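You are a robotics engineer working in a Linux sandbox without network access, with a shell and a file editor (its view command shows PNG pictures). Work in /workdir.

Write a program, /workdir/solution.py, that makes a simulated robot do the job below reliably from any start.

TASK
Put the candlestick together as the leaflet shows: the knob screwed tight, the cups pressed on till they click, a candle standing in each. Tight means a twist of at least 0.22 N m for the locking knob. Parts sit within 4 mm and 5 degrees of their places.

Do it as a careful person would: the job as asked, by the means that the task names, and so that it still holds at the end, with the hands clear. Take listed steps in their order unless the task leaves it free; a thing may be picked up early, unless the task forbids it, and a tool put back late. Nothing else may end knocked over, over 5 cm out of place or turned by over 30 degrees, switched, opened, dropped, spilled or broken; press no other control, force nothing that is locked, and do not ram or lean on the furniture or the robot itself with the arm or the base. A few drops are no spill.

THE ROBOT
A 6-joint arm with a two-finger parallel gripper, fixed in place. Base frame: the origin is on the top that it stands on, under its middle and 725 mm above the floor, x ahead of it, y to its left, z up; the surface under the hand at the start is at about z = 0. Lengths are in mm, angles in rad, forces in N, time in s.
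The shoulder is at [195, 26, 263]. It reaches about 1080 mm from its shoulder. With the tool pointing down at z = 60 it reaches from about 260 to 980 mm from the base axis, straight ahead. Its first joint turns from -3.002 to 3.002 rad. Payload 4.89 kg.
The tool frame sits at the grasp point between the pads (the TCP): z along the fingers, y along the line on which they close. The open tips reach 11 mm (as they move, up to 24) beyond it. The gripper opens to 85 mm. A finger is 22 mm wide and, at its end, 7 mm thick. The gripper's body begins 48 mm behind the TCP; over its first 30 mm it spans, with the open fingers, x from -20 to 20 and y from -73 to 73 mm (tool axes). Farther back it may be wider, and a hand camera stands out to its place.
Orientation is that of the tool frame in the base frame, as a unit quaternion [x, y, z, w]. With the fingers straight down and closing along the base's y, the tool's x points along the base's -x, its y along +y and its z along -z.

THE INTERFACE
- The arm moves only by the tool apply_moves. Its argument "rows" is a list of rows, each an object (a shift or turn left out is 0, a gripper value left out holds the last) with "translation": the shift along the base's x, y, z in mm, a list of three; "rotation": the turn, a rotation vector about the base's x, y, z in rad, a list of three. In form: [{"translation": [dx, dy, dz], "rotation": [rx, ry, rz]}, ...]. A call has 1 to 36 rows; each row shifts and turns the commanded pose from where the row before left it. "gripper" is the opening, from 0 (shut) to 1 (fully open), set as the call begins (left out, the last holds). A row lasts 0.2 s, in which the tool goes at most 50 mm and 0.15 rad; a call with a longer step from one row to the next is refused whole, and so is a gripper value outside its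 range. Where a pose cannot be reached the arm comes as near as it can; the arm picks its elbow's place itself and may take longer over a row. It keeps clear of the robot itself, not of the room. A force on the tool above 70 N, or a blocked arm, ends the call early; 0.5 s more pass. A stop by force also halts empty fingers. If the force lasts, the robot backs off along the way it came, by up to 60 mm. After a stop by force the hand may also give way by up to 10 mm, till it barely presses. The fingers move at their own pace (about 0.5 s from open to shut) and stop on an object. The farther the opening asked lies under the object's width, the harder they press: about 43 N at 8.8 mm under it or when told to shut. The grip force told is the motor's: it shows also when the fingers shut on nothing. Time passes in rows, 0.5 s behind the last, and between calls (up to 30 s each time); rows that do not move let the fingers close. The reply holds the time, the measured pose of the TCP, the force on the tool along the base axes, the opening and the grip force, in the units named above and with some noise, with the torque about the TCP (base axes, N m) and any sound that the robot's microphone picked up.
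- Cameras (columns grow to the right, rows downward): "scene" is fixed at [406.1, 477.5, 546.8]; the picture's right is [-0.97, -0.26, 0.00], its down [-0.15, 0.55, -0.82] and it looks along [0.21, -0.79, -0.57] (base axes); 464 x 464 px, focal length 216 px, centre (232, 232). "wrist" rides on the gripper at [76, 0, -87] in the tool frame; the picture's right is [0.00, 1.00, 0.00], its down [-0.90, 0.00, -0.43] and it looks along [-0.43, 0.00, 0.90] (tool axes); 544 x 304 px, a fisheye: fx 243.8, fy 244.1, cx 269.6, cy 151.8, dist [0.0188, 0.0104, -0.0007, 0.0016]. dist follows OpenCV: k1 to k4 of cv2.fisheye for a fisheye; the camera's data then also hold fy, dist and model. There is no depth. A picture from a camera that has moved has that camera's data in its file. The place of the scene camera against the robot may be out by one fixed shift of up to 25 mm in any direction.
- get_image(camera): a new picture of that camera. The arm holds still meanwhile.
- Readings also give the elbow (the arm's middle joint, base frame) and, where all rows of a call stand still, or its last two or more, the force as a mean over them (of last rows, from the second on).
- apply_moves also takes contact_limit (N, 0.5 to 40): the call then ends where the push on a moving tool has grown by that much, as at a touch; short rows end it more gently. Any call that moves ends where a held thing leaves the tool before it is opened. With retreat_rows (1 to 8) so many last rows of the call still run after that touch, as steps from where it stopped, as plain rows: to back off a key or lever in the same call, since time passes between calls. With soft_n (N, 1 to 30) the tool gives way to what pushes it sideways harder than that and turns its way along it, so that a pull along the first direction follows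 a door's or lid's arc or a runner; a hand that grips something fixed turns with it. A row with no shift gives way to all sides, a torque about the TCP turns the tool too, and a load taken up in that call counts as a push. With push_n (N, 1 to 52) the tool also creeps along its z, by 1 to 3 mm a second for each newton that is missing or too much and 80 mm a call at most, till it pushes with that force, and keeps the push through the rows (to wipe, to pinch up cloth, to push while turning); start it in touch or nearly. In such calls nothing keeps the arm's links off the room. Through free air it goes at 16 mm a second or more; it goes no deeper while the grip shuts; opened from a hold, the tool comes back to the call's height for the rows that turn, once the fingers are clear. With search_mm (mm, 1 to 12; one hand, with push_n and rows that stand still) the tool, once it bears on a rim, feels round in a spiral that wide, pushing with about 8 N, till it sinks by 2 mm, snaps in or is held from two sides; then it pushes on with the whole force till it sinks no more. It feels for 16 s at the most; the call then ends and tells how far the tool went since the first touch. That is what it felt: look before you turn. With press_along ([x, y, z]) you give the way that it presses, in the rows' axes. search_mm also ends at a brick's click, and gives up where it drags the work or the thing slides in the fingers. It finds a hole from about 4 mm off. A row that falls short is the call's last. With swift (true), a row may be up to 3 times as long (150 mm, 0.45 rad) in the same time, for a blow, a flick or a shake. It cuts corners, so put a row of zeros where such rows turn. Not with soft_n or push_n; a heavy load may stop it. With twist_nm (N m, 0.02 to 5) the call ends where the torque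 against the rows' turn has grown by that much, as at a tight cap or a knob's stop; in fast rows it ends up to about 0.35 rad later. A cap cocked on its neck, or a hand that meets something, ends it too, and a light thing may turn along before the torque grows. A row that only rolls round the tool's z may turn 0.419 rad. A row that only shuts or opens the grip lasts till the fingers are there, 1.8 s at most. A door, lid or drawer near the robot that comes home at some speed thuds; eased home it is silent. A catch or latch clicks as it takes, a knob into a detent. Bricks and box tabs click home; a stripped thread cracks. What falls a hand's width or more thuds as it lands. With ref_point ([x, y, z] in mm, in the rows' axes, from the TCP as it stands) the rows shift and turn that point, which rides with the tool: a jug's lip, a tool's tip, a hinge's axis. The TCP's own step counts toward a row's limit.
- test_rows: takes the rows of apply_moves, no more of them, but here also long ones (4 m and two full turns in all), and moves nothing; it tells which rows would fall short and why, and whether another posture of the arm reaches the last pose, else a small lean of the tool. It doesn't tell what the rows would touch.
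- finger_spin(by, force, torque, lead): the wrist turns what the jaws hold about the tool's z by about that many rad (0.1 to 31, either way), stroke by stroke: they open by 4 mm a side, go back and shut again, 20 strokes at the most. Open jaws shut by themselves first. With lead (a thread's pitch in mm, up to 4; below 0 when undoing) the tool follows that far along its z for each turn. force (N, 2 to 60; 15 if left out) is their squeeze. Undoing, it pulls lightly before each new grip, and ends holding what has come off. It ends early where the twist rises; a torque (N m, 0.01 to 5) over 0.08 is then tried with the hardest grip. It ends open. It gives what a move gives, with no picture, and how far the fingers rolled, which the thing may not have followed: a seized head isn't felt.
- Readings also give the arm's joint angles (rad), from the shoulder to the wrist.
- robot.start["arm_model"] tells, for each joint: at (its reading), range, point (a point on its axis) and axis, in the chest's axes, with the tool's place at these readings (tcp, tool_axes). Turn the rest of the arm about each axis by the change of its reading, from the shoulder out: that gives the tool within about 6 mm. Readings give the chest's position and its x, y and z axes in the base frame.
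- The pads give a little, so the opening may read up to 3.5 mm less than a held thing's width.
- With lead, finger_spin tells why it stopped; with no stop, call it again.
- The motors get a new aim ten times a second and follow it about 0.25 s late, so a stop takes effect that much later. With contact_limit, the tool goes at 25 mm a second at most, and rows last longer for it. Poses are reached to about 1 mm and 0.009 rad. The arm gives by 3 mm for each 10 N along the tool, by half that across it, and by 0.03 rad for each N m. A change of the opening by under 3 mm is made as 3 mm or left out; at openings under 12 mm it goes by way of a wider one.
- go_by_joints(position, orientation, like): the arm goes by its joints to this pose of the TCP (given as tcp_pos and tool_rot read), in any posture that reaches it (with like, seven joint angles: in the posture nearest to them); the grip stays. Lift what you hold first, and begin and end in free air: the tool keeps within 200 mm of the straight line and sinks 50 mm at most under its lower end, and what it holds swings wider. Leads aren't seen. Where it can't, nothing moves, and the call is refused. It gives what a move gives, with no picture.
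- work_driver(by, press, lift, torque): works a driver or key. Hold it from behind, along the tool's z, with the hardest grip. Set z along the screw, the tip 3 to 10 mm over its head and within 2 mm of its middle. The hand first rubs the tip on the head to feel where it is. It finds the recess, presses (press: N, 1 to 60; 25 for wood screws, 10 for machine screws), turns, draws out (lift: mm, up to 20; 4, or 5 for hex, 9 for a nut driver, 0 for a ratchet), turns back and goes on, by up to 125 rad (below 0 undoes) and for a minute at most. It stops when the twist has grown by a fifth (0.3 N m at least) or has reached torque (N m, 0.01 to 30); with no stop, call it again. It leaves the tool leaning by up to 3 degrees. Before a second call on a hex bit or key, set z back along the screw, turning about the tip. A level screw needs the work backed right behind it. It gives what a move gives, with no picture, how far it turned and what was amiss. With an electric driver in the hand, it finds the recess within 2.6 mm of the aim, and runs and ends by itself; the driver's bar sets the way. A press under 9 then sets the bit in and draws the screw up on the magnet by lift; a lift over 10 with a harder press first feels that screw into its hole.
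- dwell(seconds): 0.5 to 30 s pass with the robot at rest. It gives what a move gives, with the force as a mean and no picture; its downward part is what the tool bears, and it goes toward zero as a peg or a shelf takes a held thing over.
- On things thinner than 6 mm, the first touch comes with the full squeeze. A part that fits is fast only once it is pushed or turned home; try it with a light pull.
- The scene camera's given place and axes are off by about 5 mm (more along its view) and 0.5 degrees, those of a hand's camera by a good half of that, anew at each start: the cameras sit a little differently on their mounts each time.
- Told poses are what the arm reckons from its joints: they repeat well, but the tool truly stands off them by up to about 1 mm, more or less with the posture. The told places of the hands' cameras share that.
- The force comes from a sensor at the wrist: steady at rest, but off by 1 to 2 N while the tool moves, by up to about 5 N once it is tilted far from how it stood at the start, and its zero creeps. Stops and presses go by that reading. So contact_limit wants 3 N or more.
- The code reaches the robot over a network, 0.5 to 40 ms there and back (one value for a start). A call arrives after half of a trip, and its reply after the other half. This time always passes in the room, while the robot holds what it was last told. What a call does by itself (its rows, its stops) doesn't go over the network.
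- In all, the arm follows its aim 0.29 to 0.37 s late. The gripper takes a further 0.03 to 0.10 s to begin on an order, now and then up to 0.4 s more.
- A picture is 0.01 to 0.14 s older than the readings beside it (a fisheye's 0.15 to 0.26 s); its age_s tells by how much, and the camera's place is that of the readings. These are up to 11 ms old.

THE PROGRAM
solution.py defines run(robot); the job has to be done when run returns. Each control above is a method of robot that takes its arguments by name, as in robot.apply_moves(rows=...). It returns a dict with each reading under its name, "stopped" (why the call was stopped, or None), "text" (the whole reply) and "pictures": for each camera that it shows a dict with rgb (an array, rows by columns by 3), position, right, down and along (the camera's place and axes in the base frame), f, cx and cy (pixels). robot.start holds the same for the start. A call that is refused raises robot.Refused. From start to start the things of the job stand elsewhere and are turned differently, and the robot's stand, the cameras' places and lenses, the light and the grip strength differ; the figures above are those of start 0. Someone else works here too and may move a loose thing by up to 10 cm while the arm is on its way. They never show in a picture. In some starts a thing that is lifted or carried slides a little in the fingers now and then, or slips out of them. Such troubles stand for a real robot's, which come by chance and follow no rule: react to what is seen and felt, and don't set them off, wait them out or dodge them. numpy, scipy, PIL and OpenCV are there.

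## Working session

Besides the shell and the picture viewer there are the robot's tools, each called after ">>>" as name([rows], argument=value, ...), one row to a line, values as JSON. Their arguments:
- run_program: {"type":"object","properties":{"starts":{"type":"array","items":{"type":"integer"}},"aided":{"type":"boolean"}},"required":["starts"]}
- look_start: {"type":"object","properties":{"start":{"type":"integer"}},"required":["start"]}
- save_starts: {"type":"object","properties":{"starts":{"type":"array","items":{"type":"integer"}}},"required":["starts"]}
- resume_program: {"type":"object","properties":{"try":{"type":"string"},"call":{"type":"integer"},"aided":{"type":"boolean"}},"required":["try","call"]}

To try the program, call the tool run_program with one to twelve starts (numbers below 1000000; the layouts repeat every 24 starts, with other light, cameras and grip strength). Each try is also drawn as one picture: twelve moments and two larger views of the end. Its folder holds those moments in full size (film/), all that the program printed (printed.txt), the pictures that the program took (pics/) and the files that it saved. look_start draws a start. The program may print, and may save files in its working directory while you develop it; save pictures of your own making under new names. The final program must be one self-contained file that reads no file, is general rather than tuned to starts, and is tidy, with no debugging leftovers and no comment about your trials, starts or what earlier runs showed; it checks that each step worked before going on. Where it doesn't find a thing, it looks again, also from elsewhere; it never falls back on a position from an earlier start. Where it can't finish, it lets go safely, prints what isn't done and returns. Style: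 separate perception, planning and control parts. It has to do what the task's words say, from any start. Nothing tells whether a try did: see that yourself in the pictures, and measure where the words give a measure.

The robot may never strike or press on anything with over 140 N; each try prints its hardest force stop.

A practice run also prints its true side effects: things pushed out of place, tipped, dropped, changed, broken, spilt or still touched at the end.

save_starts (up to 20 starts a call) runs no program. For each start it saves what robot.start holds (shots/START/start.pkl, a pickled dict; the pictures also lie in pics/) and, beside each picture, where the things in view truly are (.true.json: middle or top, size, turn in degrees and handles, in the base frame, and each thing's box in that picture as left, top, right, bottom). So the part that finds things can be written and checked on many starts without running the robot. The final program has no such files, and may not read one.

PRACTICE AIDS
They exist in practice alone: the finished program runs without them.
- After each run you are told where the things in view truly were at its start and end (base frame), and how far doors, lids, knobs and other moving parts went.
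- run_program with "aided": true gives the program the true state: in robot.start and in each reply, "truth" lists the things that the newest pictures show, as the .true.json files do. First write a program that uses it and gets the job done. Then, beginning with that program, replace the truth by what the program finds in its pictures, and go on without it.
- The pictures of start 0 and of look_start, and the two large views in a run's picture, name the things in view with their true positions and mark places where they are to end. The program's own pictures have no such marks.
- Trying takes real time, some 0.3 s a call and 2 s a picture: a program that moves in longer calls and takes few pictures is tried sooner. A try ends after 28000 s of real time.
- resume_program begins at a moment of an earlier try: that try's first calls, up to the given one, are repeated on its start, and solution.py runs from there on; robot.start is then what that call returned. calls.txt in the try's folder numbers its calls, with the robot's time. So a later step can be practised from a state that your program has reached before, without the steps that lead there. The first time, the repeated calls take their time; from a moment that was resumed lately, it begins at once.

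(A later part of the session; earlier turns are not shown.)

```bash
cd /workdir; cat src/f_recognise.py src/g_kin.py src/h_plan.py
```

```text
# ======================================================================================
# Perception: telling where the parts are
# ======================================================================================

SURE = 0.55      # the quality of a fit that can be trusted


def nearest_views(views, point, solids, count=3):
    seeing = [view for view in views if view.sees(point[None], solids)[0]]
    return sorted(seeing, key=lambda view: norm(view.eye - point))[:count]


def overlap(first, second):
    """The share of the first solid that lies within the second."""
    points = carry(inverse(second[1]) @ first[1], first[0].filling(6))
    return float(np.mean(second[0].distance(points) < 1))


def levelled(shape, pose):
    """The same pose of a round shape, turned about its axis so that its x lies level."""
    if shape.period:
        return pose
    axis = pose[:3, 2]
    across = unit(np.cross(axis, UP)) if 0.05 < tilt_of(pose) < 3.09 else unit(EX - axis * axis[0])
    return frame(np.c_[across, np.cross(axis, across), axis], pose[:3, 3])


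def rank_silhouettes(shape, stances, shifts, views, others):
    """The stances, each moved by the shift at which it covers most of its colour and least else; best first."""
    points = shape.filling(round(shape.reach / 18, 1))
    evidence = []
    for view in views:
        seen = np.ones(view.rgb.shape[:2], np.float32)
        view.cover(seen, view.own_parts + [solid for solid in others if solid[0].colour == shape.colour])
        evidence.append(cv2.copyMakeBorder(seen * (ramp(view.colour(shape.colour), 0.1, 0.6) - 0.5), *[200] * 4, 0))
    ranked = []
    for stance in stances:
        scores, middle = np.zeros(len(shifts)), carry(stance, shape.middle)
        for view, image in zip(views, evidence):
            pixels = np.clip(view.project(carry(stance, points)) + 200.5, 50, np.array(image.shape[::-1]) - 50).astype(int)
            low, high = pixels.min(0), pixels.max(0) + 1
            mask = np.zeros((high - low)[::-1], np.float32)
            mask[pixels[:, 1] - low[1], pixels[:, 0] - low[0]] = 1
            mask = cv2.morphologyEx(mask, cv2.MORPH_CLOSE, np.ones((3, 3)))
            table = cv2.matchTemplate(image[low[1] - 48:high[1] + 48, low[0] - 48:high[0] + 48], mask, cv2.TM_CCORR)
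            scores += sample(table, view.project(middle + shifts) - view.project(middle) + 48)
        ranked.append((scores.max(), shifted(stance, shifts[scores.argmax()])))
    return [pose for _, pose in sorted(ranked, key=lambda pair: -pair[0])]


def fit_resting(kind, pose, views, others, windows=(10, 6, 4, 2.5)):
    """Fit a part that rests about as given; an upright one may be on the table or in its holder."""
    shape, standing = kind.shape, tilt_of(pose) < 0.3
    doubt = [6, 6, 0.3, 0, 0, 0.1 if shape.period or not standing else 0.0]
    rises = [height - shape.underside(pose) for height in {0.0, kind.raised}] if standing else [0.0]
    fits = [(best_fit(shape, [shifted(pose, rise * UP)], views, doubt, others, windows), rise) for rise in rises]
    return max(fits, key=lambda pair: pair[0].quality + 0.1 * (abs(pair[1]) < 3))[0]


def fit_anyhow(kind, pose, views, others):
    """Fit a part that lies in any way near this pose, from views of several sides."""
    shape, middle = kind.shape, carry(pose, kind.shape.middle)
    tilts = (0.0, *kind.rests) if shape.period else deg(np.arange(0, 181, 15))
    height = shape.underside(pose) - 8 if shape.underside(pose) > 45 else 0.0
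    stances = [resting(shape, middle, yaw, tilt, height) for tilt in tilts
               for yaw in np.linspace(0, 2 * np.pi, 36 if shape.period else int(24 * np.sin(tilt)) + 1, False)]
    shifts = np.array(list(product(range(-20, 21, 2), range(-20, 21, 2), range(0, 31, 3))), float)
    guesses = rank_silhouettes(shape, stances, shifts, views, others)[:8]
    return best_fit(shape, [pose] + guesses, views, [4, 4, 3, 0.15, 0.15, 0.15], others, (6, 4, 2.5))


def spot_parts(chart, kind, count, ruled_out, fallen):
    """The likeliest places of up to so many parts of a kind; with fallen, lying ones are looked for too."""
    shape, found = kind.shape, []
    stances = [(0.0, kind.raised * (kind is not CUPS))] + [(tilt, 0.0) for tilt in kind.rests if fallen and shape.reach > 40]
    for tilt, height in stances:
        spots = [(score, pose, carry(pose, shape.middle)) for score, pose in chart.spot(shape, tilt, height)]
        spots = [spot for spot in spots if norm((spot[2] - SHOULDER)[:2]) < 1100 and not ruled_out(spot[2])]
        for score, pose, middle in spots[:count + 3]:
            views = nearest_views(chart.views, middle, chart.blocking)
            if views:
                guesses = [pose, turned(pose, np.pi * UP, middle)] if shape.period else [pose]
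                fit = max((fit_resting(kind, guess, views, chart.blocking, (5, 3, 2)) for guess in guesses),
                          key=lambda fit: fit.quality)
                found.append((score * (fit.quality + 0.1), Part(kind, levelled(shape, fit.pose), fit.quality > SURE)))
    parts = []
    for merit, part in sorted(found, key=lambda pair: -pair[0]):
        if merit > 0.08 and all(overlap(part.solid, other.solid) < 0.04 for other in parts):
            parts.append(part)
    note('spot', kind.name, [(round(m, 2), p.middle.round().tolist(), p.sure) for m, p in sorted(found, key=lambda pair: -pair[0])][:count + 2])  #DEV
    return parts[:count]


def spot_near(chart, shape, points, reach, least):
    """The best pose of a fixture that stands within reach of one of the points, or None."""
    for _, pose in chart.spot(shape, least=least):
        if any(norm((pose[:3, 3] - point)[:2]) < reach for point in points):
            return pose
    return None


def fit_held(part, view, others):
    """Fit a held part, which may have slid or swung between the pads; its pose is in the tool's frame."""
    shape, pads = part.kind.shape, 6.0 * UP
    options = dict(others=others, axes=view.tool[:3, :3], pivot=carry(inverse(part.pose), pads))

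    def fit_among(swings, slides_across, slides_out):
        guesses = [view.tool @ shifted(turned(part.pose, deg(swing) * EY, pads), x * EX + z * UP)
                   for swing, x, z in product(swings, slides_across, slides_out)]
        return best_fit(shape, guesses, [view], [1.5, 0.4, 2, 0.006, 0.04, 0.006], windows=(7, 4, 2.5), **options)

    fit = fit_among((0, -7, 7), (0,), (0, 5))
    if fit.quality < SURE:
        wider = fit_among((0, -10, 10, -20, 20, -30, 30), (0, -5, 5), (0, 6, 12))
        fit = max(fit, wider, key=lambda fit: fit.quality)
    return Fit(inverse(view.tool) @ fit.pose, fit.quality)


def fit_in_place(shape, pose, views, others):
    """Fit the foot or a mounted part, which should be very near this pose."""
    doubt = [2, 2, 0.1, 0, 0, 0.03] if shape is FOOT else [2, 2, 0.5, 0.015, 0.015, 0.03 * bool(shape.period)]
    fits = [best_fit(shape, [pose], views, doubt, others, windows) for windows in ((4, 2.5), (10, 6, 4, 2.5))]
    return max(fits, key=lambda fit: fit.quality)


def fit_foot(views, guess, others):
    """Fit the foot near a guess, in whichever way it is turned."""
    plate = fit_shape(FOOT.plate, guess, views, [10, 10, 0.1, 0, 0, 0], [(post(40, FOOT_TOP), guess)], (14, 8, 5, 3))
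    guesses = [turned(plate.pose, deg(yaw) * UP) for yaw in range(-45, 45, 9)]
    return best_fit(FOOT, guesses, views, [2, 2, 0.1, 0, 0, 0.1], others, (6, 4, 3))


def sits_at(shape, pose, seat):
    """Whether a part is within the leaflet's 4 mm and 5 degrees of a seat."""
    askew = norm(turn_vector(pose[:3, :3] @ seat[:3, :3].T)) if shape.period else tilt_of(pose)
    return norm(carry(pose, shape.middle) - carry(seat, shape.middle)) < 4 and askew < deg(5)


# ======================================================================================
# Planning: the arm's reach and its ways through the air
# ======================================================================================

SHOULDER = np.array([60.0, 0.0, 263.0])
UPPER_ARM, FOREARM, WRIST_LINK, TOOL_LENGTH = 425.0, 392.0, 100.0, 242.0
WRIST_SIDE, WRIST_WIDTH = 134.0, 127.0      # tool and forearm lie in two planes beside the first axis
ROLL_LIMIT = 3.0
REARING_LIMIT = 190.0       # how far the elbow may lean back: a wall may stand close behind the robot
TOOL_DOWN = np.diag([-1.0, 1.0, -1.0])


class Posture:
    """How the arm stands for each of the given tool poses."""

    def __init__(self, poses):
        axis = poses[..., :3, 2]
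        self.wrist = poses[..., :3, 3] - TOOL_LENGTH * axis
        self.swing = self.swing_for(self.wrist)
        ahead = np.stack([np.cos(self.swing), np.sin(self.swing), 0 * self.swing], axis=-1)
        left = np.cross(UP, ahead)
        link = unit(np.cross(axis, left))
        self.pitch = np.arctan2(-link[..., 2], (link * ahead).sum(-1))
        self.bank = np.arcsin(np.clip((axis * left).sum(-1), -1, 1))
        self.roll = np.arctan2((poses[..., :3, 1] * link).sum(-1), -(poses[..., :3, 0] * link).sum(-1))
        middle = self.wrist - WRIST_LINK * link
        self.housings = np.stack([self.wrist, middle, middle - WRIST_WIDTH * left], axis=-2)
        forward, rise = ((middle - SHOULDER) * ahead).sum(-1), middle[..., 2] - SHOULDER[2]
        self.span = np.hypot(forward, rise)
        cosine = (UPPER_ARM ** 2 + self.span ** 2 - FOREARM ** 2) / (2 * UPPER_ARM * self.span)
        self.rearing = -UPPER_ARM * np.cos(np.arctan2(rise, forward) + np.arccos(np.clip(cosine, -1, 1)))
        self.radius = np.linalg.norm((self.wrist - SHOULDER)[..., :2], axis=-1)
        self.reachable = ((self.span < UPPER_ARM + FOREARM - 6) & (self.span > 135) & (self.radius > WRIST_SIDE + 40)
                          & (np.abs(self.roll) < ROLL_LIMIT) & (np.abs(self.bank) < 1.15)
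                          & (self.rearing < REARING_LIMIT))
        self.easy = self.reachable & (self.rearing < REARING_LIMIT - 70)

    @staticmethod
    def swing_for(wrist):
        offset = wrist - SHOULDER
        radius = np.maximum(np.hypot(offset[..., 0], offset[..., 1]), WRIST_SIDE)
        return np.arctan2(offset[..., 1], offset[..., 0]) - np.arcsin(WRIST_SIDE / radius)


def glide(start, goal, step=48.0):
    """Tool poses, a row apart, on a line that bends round the robot and turns the wrist evenly."""
    ends = Posture(np.array([start, goal]))
    share = np.linspace(0, 1, 200)[:, None]
    wrist = (1 - share) * ends.wrist[0] + share * ends.wrist[1]
    outward = (wrist - SHOULDER) * [1, 1, 0]
    lack = np.minimum((1 - share) * ends.radius[0] + share * ends.radius[1], 430) - np.linalg.norm(outward, axis=1, keepdims=True)
    wrist += unit(outward) * np.maximum(lack, 0)
    angles = np.c_[ends.pitch, ends.bank, -ends.roll]
    rotations = (Rotation.from_rotvec(Posture.swing_for(wrist)[:, None] * UP)
                 * Rotation.from_euler('YXZ', (1 - share) * angles[0] + share * angles[1]))
    axes = rotations.as_matrix() @ TOOL_DOWN
    places = wrist + TOOL_LENGTH * axes[:, :, 2]
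    effort = np.r_[0, np.cumsum(np.maximum(np.linalg.norm(np.diff(places, axis=0), axis=1) / step,
                                           (rotations[1:] * rotations[:-1].inv()).magnitude() / 0.14))]
    marks = np.linspace(0, effort[-1], int(effort[-1] * 1.06) + 2)[1:-1]
    return [frame(axes[k], places[k]) for k in np.searchsorted(effort, marks)] + [goal]


# ======================================================================================
# Planning: room for the hand, routes, viewpoints, grips and placings
# ======================================================================================

SPARE = 18.0          # how much wider than a part the fingers open
STANDOFF = 70.0       # how far behind a grip the hand stops to look
HEADROOM = 105.0      # nothing that stands loose on the table is higher


@lru_cache(maxsize=None)
def hand_balls(width):
    """Balls (x, y, z, radius) in the tool's frame that fill the hand; the far ones are oversize."""
    half, tip = width / 2, tip_reach(width)
    finger = [(x * PAD_HALF, half + y, tip, 0.0) for x in (-1, 1) for y in (0, 7)]
    for back in (4, 10, 17, 24, 31):
        radius = 3.3 + 0.1 * back
        finger += [(x * (PAD_HALF - radius), half + radius, tip - back, radius) for x in (-1, 0, 1)]
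    finger += [(0, half + 14, tip - 52, 19), (0, 0.6 * half + 32, tip - 75, 23), (0, 50, -80, 26), (0, 18, -68, 24)]
    body = [(0, 0, -112, 48), (0, 0, -155, 48), (0, 0, -200, 52), (76, 0, -90, 28), (60, 0, -118, 32), (-50, 0, -100, 33)]
    return np.vstack([finger, np.array(finger) * [1, -1, 1, 1], body])


def part_balls(shape, pose):
    points = carry(pose, shape.filling(7))
    return np.c_[points, np.full(len(points), 3.5)]


def clearance(poses, balls, solids, floor=0.0):
    """For each tool pose: the least gap, up to 40, from the balls and the wrist to the solids and a floor."""
    poses = np.asarray(poses).reshape(-1, 4, 4)
    centres = np.einsum('nij,bj->nbi', poses[:, :3, :3], balls[:, :3]) + poses[:, None, :3, 3]
    centres = np.concatenate([centres, Posture(poses).housings], axis=1)
    radii = np.broadcast_to(np.r_[balls[:, 3], [68.0] * 3], centres.shape[:2])
    gaps = np.minimum(centres[..., 2] - radii - floor, 40.0)
    for shape, pose in solids:
        near = np.linalg.norm(centres - carry(pose, shape.middle), axis=-1) < shape.reach + radii + 40
        gaps[near] = np.minimum(gaps[near], shape.distance(carry(inverse(pose), centres[near])) - radii[near])
    return gaps.min(axis=1)


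def backed(poses, back, lift=0.0):
    """Tool poses drawn back along their own axis and lifted."""
    poses = np.array(poses)
    poses[..., :3, 3] += lift * UP - back * poses[..., :3, 2]
    return poses


def line(*corners, step=12.0):
    """Closely spaced poses on the straight lines through the given ones."""
    poses = [corners[0]]
    for start, goal in zip(corners, corners[1:]):
        shift, vector = goal[:3, 3] - start[:3, 3], turn_vector(goal[:3, :3] @ start[:3, :3].T)
        count = int(max(norm(shift), 150 * norm(vector)) / step) + 1
        poses += [shifted(turned(start, vector * k / count), shift * k / count) for k in range(1, count + 1)]
    return poses


def within_reach(pose):
    """The pose, moved towards the middle of the arm's range as far as need be."""
    outward = unit((pose[:3, 3] - SHOULDER) * [1, 1, 0]) * np.sign(500 - norm((pose[:3, 3] - SHOULDER)[:2]))
    options = np.array([shifted(pose, distance * outward) for distance in range(0, 400, 10)])
    return options[Posture(options).easy.argmax()]


def climb(pose, lift):
    """Poses that rise from this one by so much, straight up for as long as the arm can."""
    if lift <= 0:
        return [pose]
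    straight = np.array([shifted(pose, rise * UP) for rise in np.r_[np.arange(0, lift, 10), lift]])
    reachable = Posture(straight).reachable
    if reachable.all():
        return [pose, straight[-1]]
    return [pose, straight[max(reachable.argmin() - 1, 0)], within_reach(straight[-1])]


def plan_route(start, goal, balls, solids):
    """Tool poses that lead to the goal: up, across above everything, and down; None if there is no way."""
    def room(poses, floor=0.0):
        return clearance(poses, balls, solids, floor).min()

    least = min(2.0, room([start, goal]) - 0.5)
    direct = line(start, goal)
    if len(direct) < 7 and room(direct) > least:
        return [goal]
    options = []
    for height in (135, 170, 210, 250, 300, 360):
        up, down = (climb(pose, height - (carry(pose, balls[:, :3])[:, 2] - balls[:, 3]).min()) for pose in (start, goal))
        across = glide(up[-1], down[-1])
        if room(line(*up) + line(*down)) > least and Posture(np.array(across)).reachable[2:].all():
            options.append((room(up[-1:] + across, HEADROOM), up[1:] + across + down[-2::-1] * (len(down) > 1)))
            if options[-1][0] > 25:
                break
    gap, route = max(options, key=lambda option: option[0], default=(0, None))
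    return route if gap > 8 else None


def viewpoint(target, heading, lean, distance):
    """The tool pose that has the target in the middle of the picture."""
    camera = frame(pointing_down(heading, lean)) @ CAMERA_MOUNT
    return frame(pointing_down(heading, lean), target - distance * camera[:3, 2] - camera[:3, 3])


def overhang(world, poses):
    """How far the hand or the wrist comes over the edge of the known table, where a wall may stand."""
    points = np.concatenate([Posture(poses).housings, (poses @ CAMERA_MOUNT)[..., None, :3, 3]], axis=-2)
    return np.maximum(world.airspace.distance(points[..., 0], points[..., 1]).max(-1) + 50, 0)


def plan_viewpoints(world, target, heading, lean, distance, balls, floor):
    """Free viewpoints with a clear sight of the target, those nearest to the wished one first."""
    solids = world.solids()
    changes = sorted(product(np.arange(-3, 3.1, 0.4) + 0.2, (0, -0.25, 0.25, -0.5, 0.5), (0, 40, 90, 160)),
                     key=lambda change: abs(change[0]) + 2.5 * abs(change[1]) + change[2] / 100)
    poses = np.array([viewpoint(target, heading + a, lean + b, distance + c) for a, b, c in changes])
    poses = poses[Posture(poses).easy]
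    poses = poses[(clearance(poses, balls, solids) > 26) & (clearance(poses, balls, [], floor) > 10)]
    blocking = [(shape, pose) for shape, pose in solids if shape.distance(carry(inverse(pose), target[None]))[0] > 12]
    eyes = (poses @ CAMERA_MOUNT)[:, None, :3, 3]
    rays = eyes + np.linspace(0, 0.92, 30)[:, None] * (target - eyes)
    blocked = np.any([shape.distance(carry(inverse(pose), rays)).min(axis=1) < 2 for shape, pose in blocking], axis=0)
    return list(poses[np.argsort(overhang(world, poses) + 15 * blocked, kind='stable')])


def strain(world, poses, here):
    """A cost for nearing the arm's limits or the table's edge, and for rolling the wrist far from where it is."""
    posture = Posture(poses)
    return (2 * np.abs(posture.roll - Posture(here).roll) + 12 * ramp(np.abs(posture.roll), 2.6, ROLL_LIMIT)
            + 12 * ramp(posture.span, 770, 811) + 12 * ramp(posture.radius, 260, 175)
            + 12 * ramp(posture.rearing, 40, REARING_LIMIT) + 0.15 * overhang(world, poses))


def crowding(gaps):
    return np.where(gaps < 0.8, np.inf, 25 * ramp(gaps, 2.2, 0.8) + 10 * ramp(gaps, 12, 0))


@dataclass
class Placing:
    cost: float
    tool: np.ndarray      # the tool as it lets go
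    index: int = None     # the seat, or None on the table


def rank_placings(world, targets, extra, held, width, hover, here, indices):
    """Placings that bring the held part to the target poses, best first."""
    poses = np.array(targets) @ inverse(held)
    usable = np.flatnonzero(Posture(poses).reachable & Posture(backed(poses, 0, hover)).reachable
                            & Posture(backed(poses, STANDOFF)).reachable & (poses[:, 2, 2] < -0.3))
    poses, solids = poses[usable], world.solids()
    gaps = np.min([clearance(backed(poses, back, lift), hand_balls(round(opening)), solids)
                   for opening, back, lift in ((width, 0, 0), (width, 0, hover / 2), (width + SPARE, 0, 0),
                                               (width + SPARE, STANDOFF / 2, 0), (width + SPARE, STANDOFF, 0))], axis=0)
    costs = np.asarray(extra)[usable] + crowding(gaps) + strain(world, poses, here)
    return [Placing(costs[k], poses[k], indices[usable[k]]) for k in np.argsort(costs) if np.isfinite(costs[k])]


def plan_mounts(world, kind, held, width, here):
    """Ways to bring a part, held at this pose in the tool's frame, to a free seat."""
    if angle_between(held[:3, 2], -UP) > kind.most_lean:
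        return []
    spins = [0.0] if kind.shape.period else np.arange(0, 6.28, deg(15))
    indices, targets = zip(*[(index, world.seat(kind, index) @ upright(0, 0, 0, spin))
                             for index in world.free_seats(kind) for spin in spins])
    tools = np.array(targets) @ inverse(held)
    extra = np.zeros(len(targets))
    if kind is CUPS:      # the camera should see the arm from its side
        askew = [wrap(bearing(-tool[:3, 0]) - bearing(world.seat(kind, k)[:3, 0])) for k, tool in zip(indices, tools)]
        extra = 14 * np.abs(np.abs(askew) - deg(60))
    if kind is KNOBS:     # the wrist should have room for a first turn
        extra = 30 * ramp(Posture(tools).roll, -0.5, 0.5)
    return rank_placings(world, targets, extra, held, width, kind.hover, here, indices)


def free_places(world, count=6):
    """Places among the things on the table where it is bare and in easy reach."""
    chart = world.chart
    bare = cv2.blur(chart.layer('table', 0), (15, 15))[::6, ::6]
    places = np.stack([chart.X[::6, ::6], chart.Y[::6, ::6], np.full(bare.shape, 8.0)], axis=-1)[bare > 0.3]
    gaps = np.min([shape.distance(carry(inverse(pose), places)) for shape, pose in world.solids()], axis=0)
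    from_foot, from_shoulder = (np.linalg.norm((places - point)[:, :2], axis=1) for point in (world.foot[:3, 3], SHOULDER))
    merits = (np.minimum(gaps, 130) + 100 * bare[bare > 0.3] - 2 * np.maximum(220 - from_foot, 0)
              - 0.5 * np.maximum(from_foot - 300, 0) - 0.5 * np.maximum(np.abs(from_shoulder - 540) - 100, 0))
    chosen = []
    for k in np.argsort(-merits):
        if len(chosen) < count and gaps[k] > 60 and all(norm(places[k] - other) > 70 for other in chosen):
            chosen.append(places[k])
    return chosen


def plan_put_downs(world, kind, held, width, here, places, former_tilt):
    """Ways to stand a held part on the table or to lay it there, if possible with less tilt than it had."""
    jaws = bearing(held[1, :3])
    tilts = {0.0: 0.0} | {tilt: 50 + 20 * tilt + 150 * (tilt > former_tilt - deg(20))
                          for tilt in kind.rests if not kind.shape.period}
    options = [(3 * rank + tilts[tilt], resting(kind.shape, place, yaw, tilt, spin=side - jaws))
               for (rank, place), tilt, yaw in product(enumerate(places), tilts, np.arange(0, 6.28, deg(30)))
               for side in ((0, np.pi) if tilt else (0,))]
    if not options:
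        return []
    extra, targets = zip(*options)
    return rank_placings(world, targets, extra, held, width, 50.0, here, [None] * len(targets))


@dataclass
class Pick:
    cost: float
    grip: Grip
    tool: np.ndarray      # the tool as it grips
    lift: float           # how far the part has to rise before it is free


def plan_picks(world, part, here):
    """Ways to grip a loose part from which it can be mounted, or else put down better; best first."""
    kind, solids = part.kind, world.solids(part)
    lift = 32.0 if kind.shape.underside(part.pose) > 3 else 8.0
    picks = []
    for width in {grip.width for grip in kind.grips}:
        choice = [grip for grip in kind.grips if grip.width == width]
        poses = part.pose @ np.array([grip.pose for grip in choice])
        usable = np.flatnonzero((poses[:, 2, 2] < -0.45) & (np.abs(poses[:, 2, 1]) < 0.5) & Posture(poses).reachable
                                & Posture(backed(poses, STANDOFF)).reachable & Posture(backed(poses, 40, lift)).reachable)
        poses = poses[usable]
        gaps = np.min([clearance(backed(poses, back, up), hand_balls(round(opening)), solids)
                       for opening, back, up in ((width, 0, 0), (width, 0, lift), (width, 40, lift), (width + SPARE, 0, 0),
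                                                 (width + SPARE, 20, 0), (width + SPARE, STANDOFF, 0))], axis=0)
        costs = crowding(gaps) + strain(world, poses, here) + 40 * np.abs(poses[:, 2, 1])
        picks += [Pick(cost + choice[k].cost, choice[k], pose, lift)
                  for k, pose, cost in zip(usable, poses, costs) if np.isfinite(cost)]
    places, onward, best = None, {}, np.inf
    for pick in sorted(picks, key=lambda pick: pick.cost):
        grip = pick.grip
        if grip.family not in onward and pick.cost < best + 30:
            held = inverse(grip.pose)
            placings, detour = plan_mounts(world, kind, held, grip.width, pick.tool), 0.0
            if not placings:
                places = places or free_places(world)
                placings = plan_put_downs(world, kind, held, grip.width, pick.tool, places, tilt_of(part.pose))
                detour = 60.0
            onward[grip.family] = detour + placings[0].cost if placings else np.inf
        pick.cost += onward.get(grip.family, np.inf)
        best = min(best, pick.cost)
    return sorted((pick for pick in picks if np.isfinite(pick.cost)), key=lambda pick: pick.cost)


def aligned(tool, held, target, round_part):
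    """The tool pose nearest to this one that puts the held part at the target."""
    if not round_part:
        return target @ inverse(held)
    part = tool @ held
    part = turned(part, unit(np.cross(part[:3, 2], target[:3, 2])) * angle_between(part[:3, 2], target[:3, 2]))
    return frame(part[:3, :3], target[:3, 3]) @ inverse(held)
```

```bash
cd /workdir; cat src/d_camera.py src/e_chart.py; cat dev/harness.py dev/seg.sh dev/nt.sh dev/ed.py
```

```text
# ======================================================================================
# Perception: pictures, and fitting shapes to them
# ======================================================================================

CAMERA_AT = np.array([76.3, 0.0, -86.3])
CAMERA_PITCH = deg(25.5)
CAMERA_MOUNT = frame(turn(-CAMERA_PITCH * EY) @ turn(np.pi / 2 * UP), CAMERA_AT)
MOUNT_DOUBT = np.array([3.0, 3.0, 5.0, 0.008, 0.008, 0.008])


def sample(image, pixels):
    """Image values at (column, row) positions of any leading shape."""
    pixels = np.asarray(pixels, np.float32)
    flat = pixels.reshape(-1, 2)
    padded = np.vstack([flat, np.zeros((-len(flat) % 512 + 512, 2), np.float32)]).reshape(-1, 512, 2)
    values = cv2.remap(image, padded, None, cv2.INTER_LINEAR, borderMode=cv2.BORDER_REPLICATE)
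    return values.reshape(-1, *image.shape[2:])[:len(flat)].reshape(*pixels.shape[:-1], *image.shape[2:])


def ramp(values, low, high):
    return np.clip((values - low) / (high - low), 0, 1)


def tones_of(image):
    """Red over green, green over blue, and green, as logarithms."""
    red, green, blue = np.moveaxis(np.log(image + 4), -1, 0)
    return np.stack([red - green, green - blue, green], axis=-1)


def colour_maps(tones):
    """How much each pixel looks like each material, from its tones against the table's hue."""
    a, b, light = np.moveaxis(tones, -1, 0)
    table = ramp(np.hypot(a - 0.01, 0.7 * (b - 0.01)), 0.075, 0.045)
    light = light - np.median(light[table > 0.5] if table.sum() > 500 else light)
    blue = ramp(-a - b, 0.36, 0.58) * ramp(-b, 0.15, 0.25) * ramp(light, 0.25, 0.0)
    red = ramp(a - np.abs(b), 0.2, 0.4)
    yellow = ramp(b - 0.8 * a, 0.14, 0.3) * ramp(b, 0.1, 0.2)
    wood = ramp(a, 0.07, 0.13) * (1 - yellow) * (1 - red)
    grey = ramp(-a - b, 0.55, 0.35)
    return {'table': table * ramp(light, -1.2, -0.8), 'blue': blue, 'red': red, 'yellow': yellow, 'wood': wood,
            'rack': np.maximum(wood, blue), 'teal': ramp(-a - np.abs(b), 0.15, 0.3),
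            'black': grey * ramp(-a - b, 0.08, 0.15) * ramp(light, -0.3, -0.5),
            'paper': grey * ramp(-a - b, 0.04, 0.09) * ramp(light, -0.3, -0.05)}


class Optics:
    """What has been learnt about one camera: its mounting error and the table's hue in it."""

    def __init__(self):
        self.error = np.eye(4)
        self.cast = np.zeros(3, np.float32)

    def learn_cast(self, views, centre):
        """Take the commonest hue on the table round this point as the table's."""
        points = np.array([(centre[0] + x, centre[1] + y, 0.0) for x, y in product(range(-240, 241, 12), repeat=2)])
        hues = np.vstack([tones_of(sample(view.smooth, view.project(points[view.sees(points)])))[:, :2]
                          for view in views])
        company = (np.linalg.norm(hues[::4, None] - hues[::4], axis=2) < 0.03).sum(1)
        common = hues[::4][company.argmax()]
        self.cast[:2] = np.median(hues[np.linalg.norm(hues - common, axis=1) < 0.05], axis=0)


class View:
    """One picture with its camera; a wrist picture also knows the tool's pose and opening."""

    def __init__(self, picture, optics, width=None):
        self.optics = optics
        self.rgb = np.asarray(picture['rgb'])
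        axes = np.array([picture['right'], picture['down'], picture['along']], float).T
        self.told = frame(Rotation.from_matrix(axes).as_matrix(), picture['position'])
        self.focal = np.array([picture['f'], picture.get('fy', picture['f'])], float)
        self.centre = np.array([picture['cx'], picture['cy']], float)
        self.fisheye = picture.get('model') == 'fisheye'
        self.distortion = np.r_[np.asarray(picture.get('dist', np.zeros(4)))[3::-1], 1.0]
        self.smooth = cv2.GaussianBlur(self.rgb.astype(np.float32), (0, 0), 0.7)
        self.tool = self.told @ inverse(CAMERA_MOUNT)
        self.own_parts = [] if width is None else [(hand_shape(round(width)), self.tool)]
        self._colours = None

    @property
    def pose(self):
        return self.told @ self.optics.error

    @property
    def eye(self):
        return self.pose[:3, 3]

    def lens(self, local):
        """Pixels of points that are given in the camera's axes."""
        radius = np.hypot(local[..., 0], local[..., 1]) + 1e-9
        angle = np.arctan2(radius, local[..., 2])
        if self.fisheye:
            angle = np.minimum(angle, 1.7)
            bent = angle * np.polyval(self.distortion, angle ** 2)
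        else:
            bent = np.tan(np.minimum(angle, 1.5))
        return local[..., :2] * (bent / radius)[..., None] * self.focal + self.centre

    def project(self, points):
        return self.lens(carry(inverse(self.pose), points))

    def in_frame(self, pixels, margin=3):
        rows, columns = self.rgb.shape[:2]
        inside = (pixels > margin).all(-1) & (pixels < [columns - 1 - margin, rows - 1 - margin]).all(-1)
        if self.fisheye:
            inside &= np.linalg.norm(pixels - self.centre, axis=-1) < columns / 2 - 6
        return inside

    def hidden(self, points, solids):
        """Which points have the hand or one of the (shape, pose) solids in front of them."""
        hidden = np.zeros(len(points), bool)
        rays = unit(self.eye - points)
        for shape, pose in self.own_parts + list(solids):
            offset = carry(pose, shape.middle) - points
            nearest = (offset * rays).sum(1)
            near = np.flatnonzero((np.linalg.norm(offset - nearest[:, None] * rays, axis=1) < shape.reach) & ~hidden)
            steps = nearest[near, None] + np.arange(-shape.reach, shape.reach, 1.2)
            between = (steps > 0.8) & (steps < np.linalg.norm(self.eye - points[near], axis=1)[:, None] - 20)
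            probes = carry(inverse(pose), points[near, None] + steps[..., None] * rays[near, None])
            hidden[near] = (shape.holds(probes) & between).any(1)
        return hidden

    def sees(self, points, solids=()):
        seen = self.in_frame(self.project(points))
        seen[seen] = ~self.hidden(points[seen], solids)
        return seen

    def cover(self, mask, solids):
        """Clear the pixels that the solids take up in a mask of the picture's size."""
        for shape, pose in solids:
            spacing = max(3, round(shape.reach / 25))
            points = carry(pose, shape.filling(spacing))
            pixels = self.project(points)
            radii = 1 + 0.75 * spacing * self.focal[0] / np.maximum(np.linalg.norm(points - self.eye, axis=1), 30)
            near = (np.abs(pixels - self.centre) < self.centre + 20).all(1)
            for pixel, radius in zip(np.round(pixels[near]).astype(int).tolist(), radii[near].round().astype(int).tolist()):
                cv2.circle(mask, pixel, radius, 0, -1)

    def colour(self, name):
        if self._colours is None:
            self._colours = colour_maps(tones_of(self.smooth) - self.optics.cast)
        return self._colours[name]


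class Edges:
    """The edge samples of a shape that one view can see."""

    def __init__(self, view, shape, pose, others=()):
        rows = shape.edges(carry(inverse(pose), view.eye))
        points = carry(pose, rows[:, :3])
        pixels = view.project(points)
        tangents = view.project(points + rows[:, 3:6] @ pose[:3, :3].T) - pixels
        scale = view.focal[0] / np.linalg.norm(points - view.eye, axis=1)
        keep = view.in_frame(pixels) & (np.linalg.norm(tangents, axis=1) > 0.25 * scale) & (points[:, 2] > -3)
        keep[keep] = ~view.hidden(points[keep], [(shape, pose), *others])
        self.view, self.colour, self.local, self.pixels = view, shape.colour, rows[keep, :3], pixels[keep]
        self.normals = unit(tangents[keep]) @ np.array([[0.0, 1.0], [-1.0, 0.0]])
        outward = view.project(points[keep] + rows[keep, 6:] @ pose[:3, :3].T) - self.pixels
        self.outline = rows[keep, 6:].any(1)
        self.normals[(outward * self.normals).sum(1) < 0] *= -1

    def find(self, window):
        """Look across each sample for a colour step; sets targets and found."""
        offsets = np.arange(-window - 1, window + 1.01, 0.25)
        across = self.pixels[:, None] + offsets[:, None] * self.normals[:, None]
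        along = self.normals[:, None, ::-1] * [1, -1]
        profile = sum(sample(self.view.smooth, across + k * along) for k in (-1, 0, 1)) / 3
        step = np.linalg.norm(profile[:, 4:] - profile[:, :-4], axis=2)
        offsets, before, here, after = offsets[3:-3], step[:, :-2], step[:, 1:-1], step[:, 2:]
        merit = np.where((here >= before) & (here > after), here * np.exp(-0.5 * (offsets / window) ** 2), 0)
        inner, outer = (sample(self.view.colour(self.colour), across[:, 3:-3] + k * self.normals[:, None]) for k in (-2, 2))
        ending = self.outline[:, None] * np.maximum(inner - outer, 0) * (window > 2.5)
        best = np.arange(len(merit)), (merit * (1 + 3 * ending)).argmax(1)
        curve = np.minimum(before[best] - 2 * here[best] + after[best], -1e-6)
        self.offsets = offsets[best[1]] + np.clip(0.125 * (before[best] - after[best]) / curve, -0.2, 0.2)
        self.targets = self.pixels + self.offsets[:, None] * self.normals
        self.strength = np.clip((merit[best] - 2.5) / 9, 0, 1)
        return self

    def tints(self):
        """How much the picture has the shape's colour just inside its outline."""
        return sample(self.view.colour(self.colour), (self.pixels - 1.8 * self.normals)[self.outline])

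    def linearise(self, pose, pivot):
        """Misses in pixels, and their rates by a (shift, turn) of the shape and of the camera."""
        camera = self.view.pose
        points = carry(pose, self.local)
        local = carry(inverse(camera), points)
        pixels = self.view.lens(local)
        rate = np.stack([((self.view.lens(local + 0.01 * e) - pixels) * self.normals).sum(1) / 0.01
                         for e in np.eye(3)], axis=1)
        world = rate @ camera[:3, :3].T
        misses = ((self.targets - pixels) * self.normals).sum(1)
        return misses, np.c_[world, np.cross(points - pivot, world)], -np.c_[rate, np.cross(local, rate)]


@dataclass
class Fit:
    pose: np.ndarray
    quality: float    # the share of edge samples that lie on an edge, lessened where the colour is wrong


def fit_shape(shape, pose, views, doubt, others=(), windows=(4, 2.5, 1.5, 1.5), axes=None,
              pivot=None, calibrate=False):
    """Fit a shape's pose to the edges in the views.

    doubt gives the prior spread of the shift along and the turn about the given axes (the
    base's by default) at the pivot.  With calibrate, the camera's mounting is fitted too.
    """
    basis = np.kron(np.eye(2), np.eye(3) if axes is None else axes)
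    pivot = shape.middle if pivot is None else pivot
    spread = np.r_[doubt, MOUNT_DOUBT if calibrate else np.zeros(6)] + 1e-6
    optics = views[0].optics
    total = np.r_[np.zeros(6), optics.error[:3, 3], turn_vector(optics.error[:3, :3])] * calibrate
    for window in windows:
        edges = [Edges(view, shape, pose, others).find(window) for view in views]
        strength = np.concatenate([e.strength for e in edges])
        if len(strength) < 8:
            return Fit(pose, 0.0)
        for scale in (window / 2, window / 4, window / 4, window / 5):
            about = carry(pose, pivot)
            misses, by_shape, by_camera = map(np.concatenate, zip(*(e.linearise(pose, about) for e in edges)))
            rates = np.c_[by_shape @ basis, by_camera] * spread
            weights = strength / (1 + (misses / scale) ** 2) / 0.7 ** 2
            step = spread * np.linalg.solve(rates.T @ (rates * weights[:, None]) + np.eye(12),
                                            rates.T @ (weights * misses) - total / spread)
            total += step
            move = basis @ step[:6]
            pose = shifted(turned(pose, move[3:], about), move[:3])
            if calibrate:
                optics.error = optics.error @ frame(turn(step[9:]), step[6:9])
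    share = np.sum((np.abs(misses) < 0.8) & (strength > 0.1)) / (len(misses) + 4)
    tints = np.concatenate([e.tints() for e in edges])
    return Fit(pose, float(share * ramp(tints.sum() / (len(tints) + 1), 0.05, 0.35)))


def best_fit(shape, guesses, views, doubt, others=(), windows=(8, 5, 3, 2), **options):
    """Try each guess, and polish those that come out best."""
    fits = sorted((fit_shape(shape, guess, views, doubt, others, windows, **options) for guess in guesses),
                  key=lambda fit: -fit.quality)
    return max((fit_shape(shape, fit.pose, views, doubt, others, (2.5, 1.5, 1.5), **options) for fit in fits[:3]),
               key=lambda fit: fit.quality)


def calibrate_on_foot(views, guess):
    """Fit the hand camera's mounting, and the foot's pose, to views of the foot from several sides."""
    plate = fit_shape(FOOT.plate, guess, views, [10, 10, 0.3, 0, 0, 0], [(post(40, FOOT_TOP), guess)],
                      (20, 14, 8, 5, 3, 2), calibrate=True)
    guesses = [turned(plate.pose, deg(yaw) * UP) for yaw in range(0, 90, 9)]
    rough = best_fit(FOOT, guesses, views, [2, 2, 0.1, 0, 0, 0.1], windows=(6, 4, 3))
    return fit_shape(FOOT, rough.pose, views, [3, 3, 0.3, 0, 0, 0.1], windows=(6, 4, 3, 2, 1.5, 1.5), calibrate=True)


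# ======================================================================================
# Perception: the table from above
# ======================================================================================

class Chart:
    """Maps of each colour at chosen heights over the table, merged from several views."""

    CELL = 5.0
    X, Y = np.meshgrid(np.arange(-350.0, 1150, CELL), np.arange(-1150.0, 600, CELL))

    def __init__(self, views, covered=()):
        self.views, self.blocking = views, list(covered)
        self.masks = [view.in_frame(np.dstack(np.indices(view.rgb.shape[:2])[::-1])).astype(np.float32)
                      for view in views]
        for view, mask in zip(views, self.masks):
            view.cover(mask, view.own_parts)
        self._sights = {}
        self.cover(covered)

    def cover(self, solids):
        """Leave known solids out of all that is looked for from now on."""
        self._layers = {}
        for view, mask in zip(self.views, self.masks):
            view.cover(mask, solids)

    def _sight(self, z):
        """For each view: where the cells at this height show, and how sharply."""
        if z not in self._sights:
            points = np.dstack([self.X, self.Y, np.full_like(self.X, z)])
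            self._sights[z] = [(view.project(points).astype(np.float32),
                                np.minimum(500 / np.linalg.norm(points - view.eye, axis=2), 1.3).astype(np.float32) ** 3)
                               for view in self.views]
        return self._sights[z]

    def layer(self, colour, z):
        if (colour, z) not in self._layers:
            total, weight = 0.0, 0.05
            for view, mask, (pixels, sharpness) in zip(self.views, self.masks, self._sight(z)):
                seen = cv2.remap(mask, pixels, None, cv2.INTER_NEAREST) * sharpness
                total, weight = total + seen * cv2.remap(view.colour(colour), pixels, None, cv2.INTER_LINEAR), weight + seen
            self._layers[colour, z] = (total / weight) ** 2
        return self._layers[colour, z]

    def bare_table(self):
        """The places (x, y) of the cells in broad stretches of bare table."""
        bare = cv2.morphologyEx((self.layer('table', 0) > 0.3).astype(np.uint8), cv2.MORPH_OPEN, np.ones((13, 13))) > 0
        return np.c_[self.X[bare], self.Y[bare]]

    def _match(self, shape, pose):
        """For each cell: how well the shape's colour fills the shape there and ends at its sides."""
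        gap = max(1, round(0.07 * shape.reach / self.CELL))
        offsets = self.CELL * np.arange(-(shape.reach // self.CELL + 3 * gap + 1), shape.reach // self.CELL + 3 * gap + 2)
        x, y = np.meshgrid(offsets, offsets)
        low, top = (f(carry(pose, shape.corners)[:, 2]) for f in (np.min, np.max))
        scores = []
        for z in 4 * np.round(np.arange(top - 5, low + min(8, (top - low) / 3), -max(12, (top - low) / 5)) / 4):
            inner = shape.distance(carry(inverse(pose), np.dstack([x, y, np.full_like(x, z)]))) < self.CELL / 3
            near, far = (cv2.dilate(inner.astype(np.uint8), cv2.getStructuringElement(cv2.MORPH_ELLIPSE, (k, k)))
                         for k in (2 * gap + 1, 6 * gap + 1))
            if inner.any():
                kernel = inner / inner.sum() - (far - near) / float((far - near).sum())
                scores.append((inner.sum() ** 0.5, cv2.filter2D(self.layer(shape.colour, z), -1, kernel.astype(np.float32))))
        return sum(weight * score for weight, score in scores) / sum(weight for weight, _ in scores)

    def spot(self, shape, tilt=0.0, height=0.0, least=0.2):
        """(score, pose) of the places where the shape seems to rest in this way, best first."""
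        period = shape.period if tilt == 0 else 2 * np.pi
        yaws = np.arange(0, max(period, 1e-3), max(deg(5), 5 / shape.reach))
        best, which = np.full(self.X.shape, -1.0), np.zeros(self.X.shape)
        for yaw in yaws:
            score = self._match(shape, resting(shape, (0, 0), yaw, tilt, height))
            which[score > best] = yaw
            best = np.maximum(best, score)
        peaks = zip(*np.nonzero((best == maximum_filter(best, 9)) & (best > least)))
        return sorted(((float(best[at]), resting(shape, (self.X[at], self.Y[at]), which[at], tilt, height))
                       for at in peaks), key=lambda found: -found[0])


def find_leaflet(chart):
    """The pose in which the leaflet's sheet covers the most paper and its margin the least, or None."""
    foot, top = np.array([-97.0, 0, 0]), np.array([53.0, 0, 262])
    steps = np.r_[-0.07, np.linspace(0.05, 0.95, 6), 1.07]
    across, up = (a.reshape(-1, 1) for a in np.meshgrid(steps, steps))
    points = foot + up * (top - foot) + (across - 0.5) * 420 * EY
    points[up[:, 0] < 0] = points[up[:, 0] < 0] * [1, 1, 0] - 10 * EX
    inner = ((np.abs(across - 0.5) < 0.5) & (np.abs(up - 0.5) < 0.5))[:, 0]
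    papers = [cv2.morphologyEx(view.colour('paper'), cv2.MORPH_CLOSE, np.ones((5, 5))) for view in chart.views]

    def scores(places):
        cosine, sine = np.cos(places[:, 2:]), np.sin(places[:, 2:])
        world = np.dstack([places[:, :1] + cosine * points[:, 0] - sine * points[:, 1],
                           places[:, 1:2] + sine * points[:, 0] + cosine * points[:, 1], 0 * sine + points[:, 2]])
        total = 0.0
        for view, mask, paper in zip(chart.views, chart.masks, papers):
            values = sample(np.dstack([(paper - 0.3) * mask, paper * mask]), view.project(world))
            total = total + values[:, inner, 0].mean(1) - 0.6 * values[:, ~inner, 1].mean(1)
        return total

    random = np.random.default_rng(0)
    odds = chart.layer('paper', 128).ravel().astype(float) + 1e-9
    cells = random.choice(odds.size, 4000, p=odds / odds.sum())
    places = np.c_[chart.X.ravel()[cells], chart.Y.ravel()[cells], random.uniform(-np.pi, np.pi, len(cells))]
    for spread in (60, 40, 25, 15, 8, 4):
        best = places[np.argsort(-scores(places))[:spread]]
        places = np.vstack([best, np.repeat(best, 900 // spread, axis=0)])
        places[spread:] += random.normal(0, spread, (len(places) - spread, 3)) * [1, 1, 0.004]
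    x, y, yaw = places[scores(places).argmax()]
    return upright(x, y, 0, yaw) if scores(places).max() > 0.15 else None


import pickle as _pk
np.set_printoptions(precision=2,suppress=True,linewidth=200)
class Spy:
    """dev only: logs calls and saves pictures"""
    def __init__(s,robot,verbose=True):
        s.r=robot; s.start=robot.start; s.Refused=robot.Refused; s.n=0; s.last=robot.start; s.truth=robot.start.get('truth'); s.verbose=verbose
        s.log=open('log.txt','w')
        _pk.dump(dict(robot.start),open('start.pkl','wb'))
    def __getattr__(s,name):
        def f(**kw):
            s.n+=1
            r=getattr(s.r,name)(**kw)
            if r.get('truth') is not None: s.truth=r['truth']
            if name=='get_image':
                _pk.dump(dict(r['pictures'][kw['camera']],width=s.last['grip_width'],tcp=s.last['tcp_pos'],rot=s.last['tool_rot'],truth=r.get('truth')),open(f'v{s.n:03d}.pkl','wb'))
                s.log.write(f'[{s.n}] picture {kw["camera"]}\n')
            elif name=='test_rows': s.log.write(f'[{s.n}] test {r["text"]}\n')
            else:
                s.last=r
                skip=('time','tcp_pos','tool_rot','force:','torque','grip_','joint','elbow','chest')
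                extra=' | '.join(l for l in r['text'].split('\n') if not l.startswith(skip))
                o={k:v for k,v in kw.items() if k!='rows'}
                s.log.write(f"[{s.n}] t={r['time']} {name} {len(kw.get('rows',[]))} {o} p={r['tcp_pos']} q2={r['joint angles'][1]} F={r['force']} M={r['torque']} w={r['grip_width']} g={r['grip_force']} stopped={r['stopped']} {extra}\n")
            s.log.flush()
            return r
        return f
    def say(s,*a):
        s.log.write('   # '+' '.join(str(x) for x in a)+'\n'); s.log.flush()
    def things(s,name): return [t for t in s.truth if name in t['name']]
_SPY=[]
def spy(robot):
    _SPY.append(Spy(robot)); return _SPY[-1]
def _fmt(x):
    if isinstance(x,(float,np.floating)): return f'{x:.2f}'
    if isinstance(x,np.ndarray): return '['+' '.join(f'{v:.1f}' for v in x.ravel())+']'
    if isinstance(x,(tuple,list)): return '('+' '.join(_fmt(v) for v in x)+')'
    return str(x)
def note(*a):
    if _SPY: _SPY[-1].say(*[_fmt(x) for x in a])
#!/bin/bash
# seg.sh run from to [width]
D=/workdir/runs/$1
grep -v "\] test\|\] picture" $D/log.txt | awk -F'[][]' -v a=$2 -v b=$3 '/^\[/{n=$2} n>=a&&n<=b' | sed "s/apply_moves//; s/stopped=None//; s/; the commanded pose[^|]*//g; s/| hardest.*//; s/mean force.*\]//; s/the force on the tool changed by as much as was asked/TOUCH/g; s/'//g; s/\(gripper: 0\...\)[0-9]*/\1/; s/| stopped.*//" | cut -c1-${4:-210}
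#!/bin/bash
# notes of a run, with the number of the call before each
D=/workdir/runs/$1
awk '/^\[/{n=$1} /^   #/{sub(/^   # /,""); print n, $0}' $D/log.txt | cut -c1-${2:-170}
def sub(f,a,b,n=1):
    f='/workdir/src/'+[x for x in __import__('os').listdir('/workdir/src') if x.startswith(f+'_')][0]
    s=open(f).read(); assert s.count(a)>=1,(f,a); assert n!=1 or s.count(a)==1,('many',f,a); open(f,'w').write(s.replace(a,b))
```

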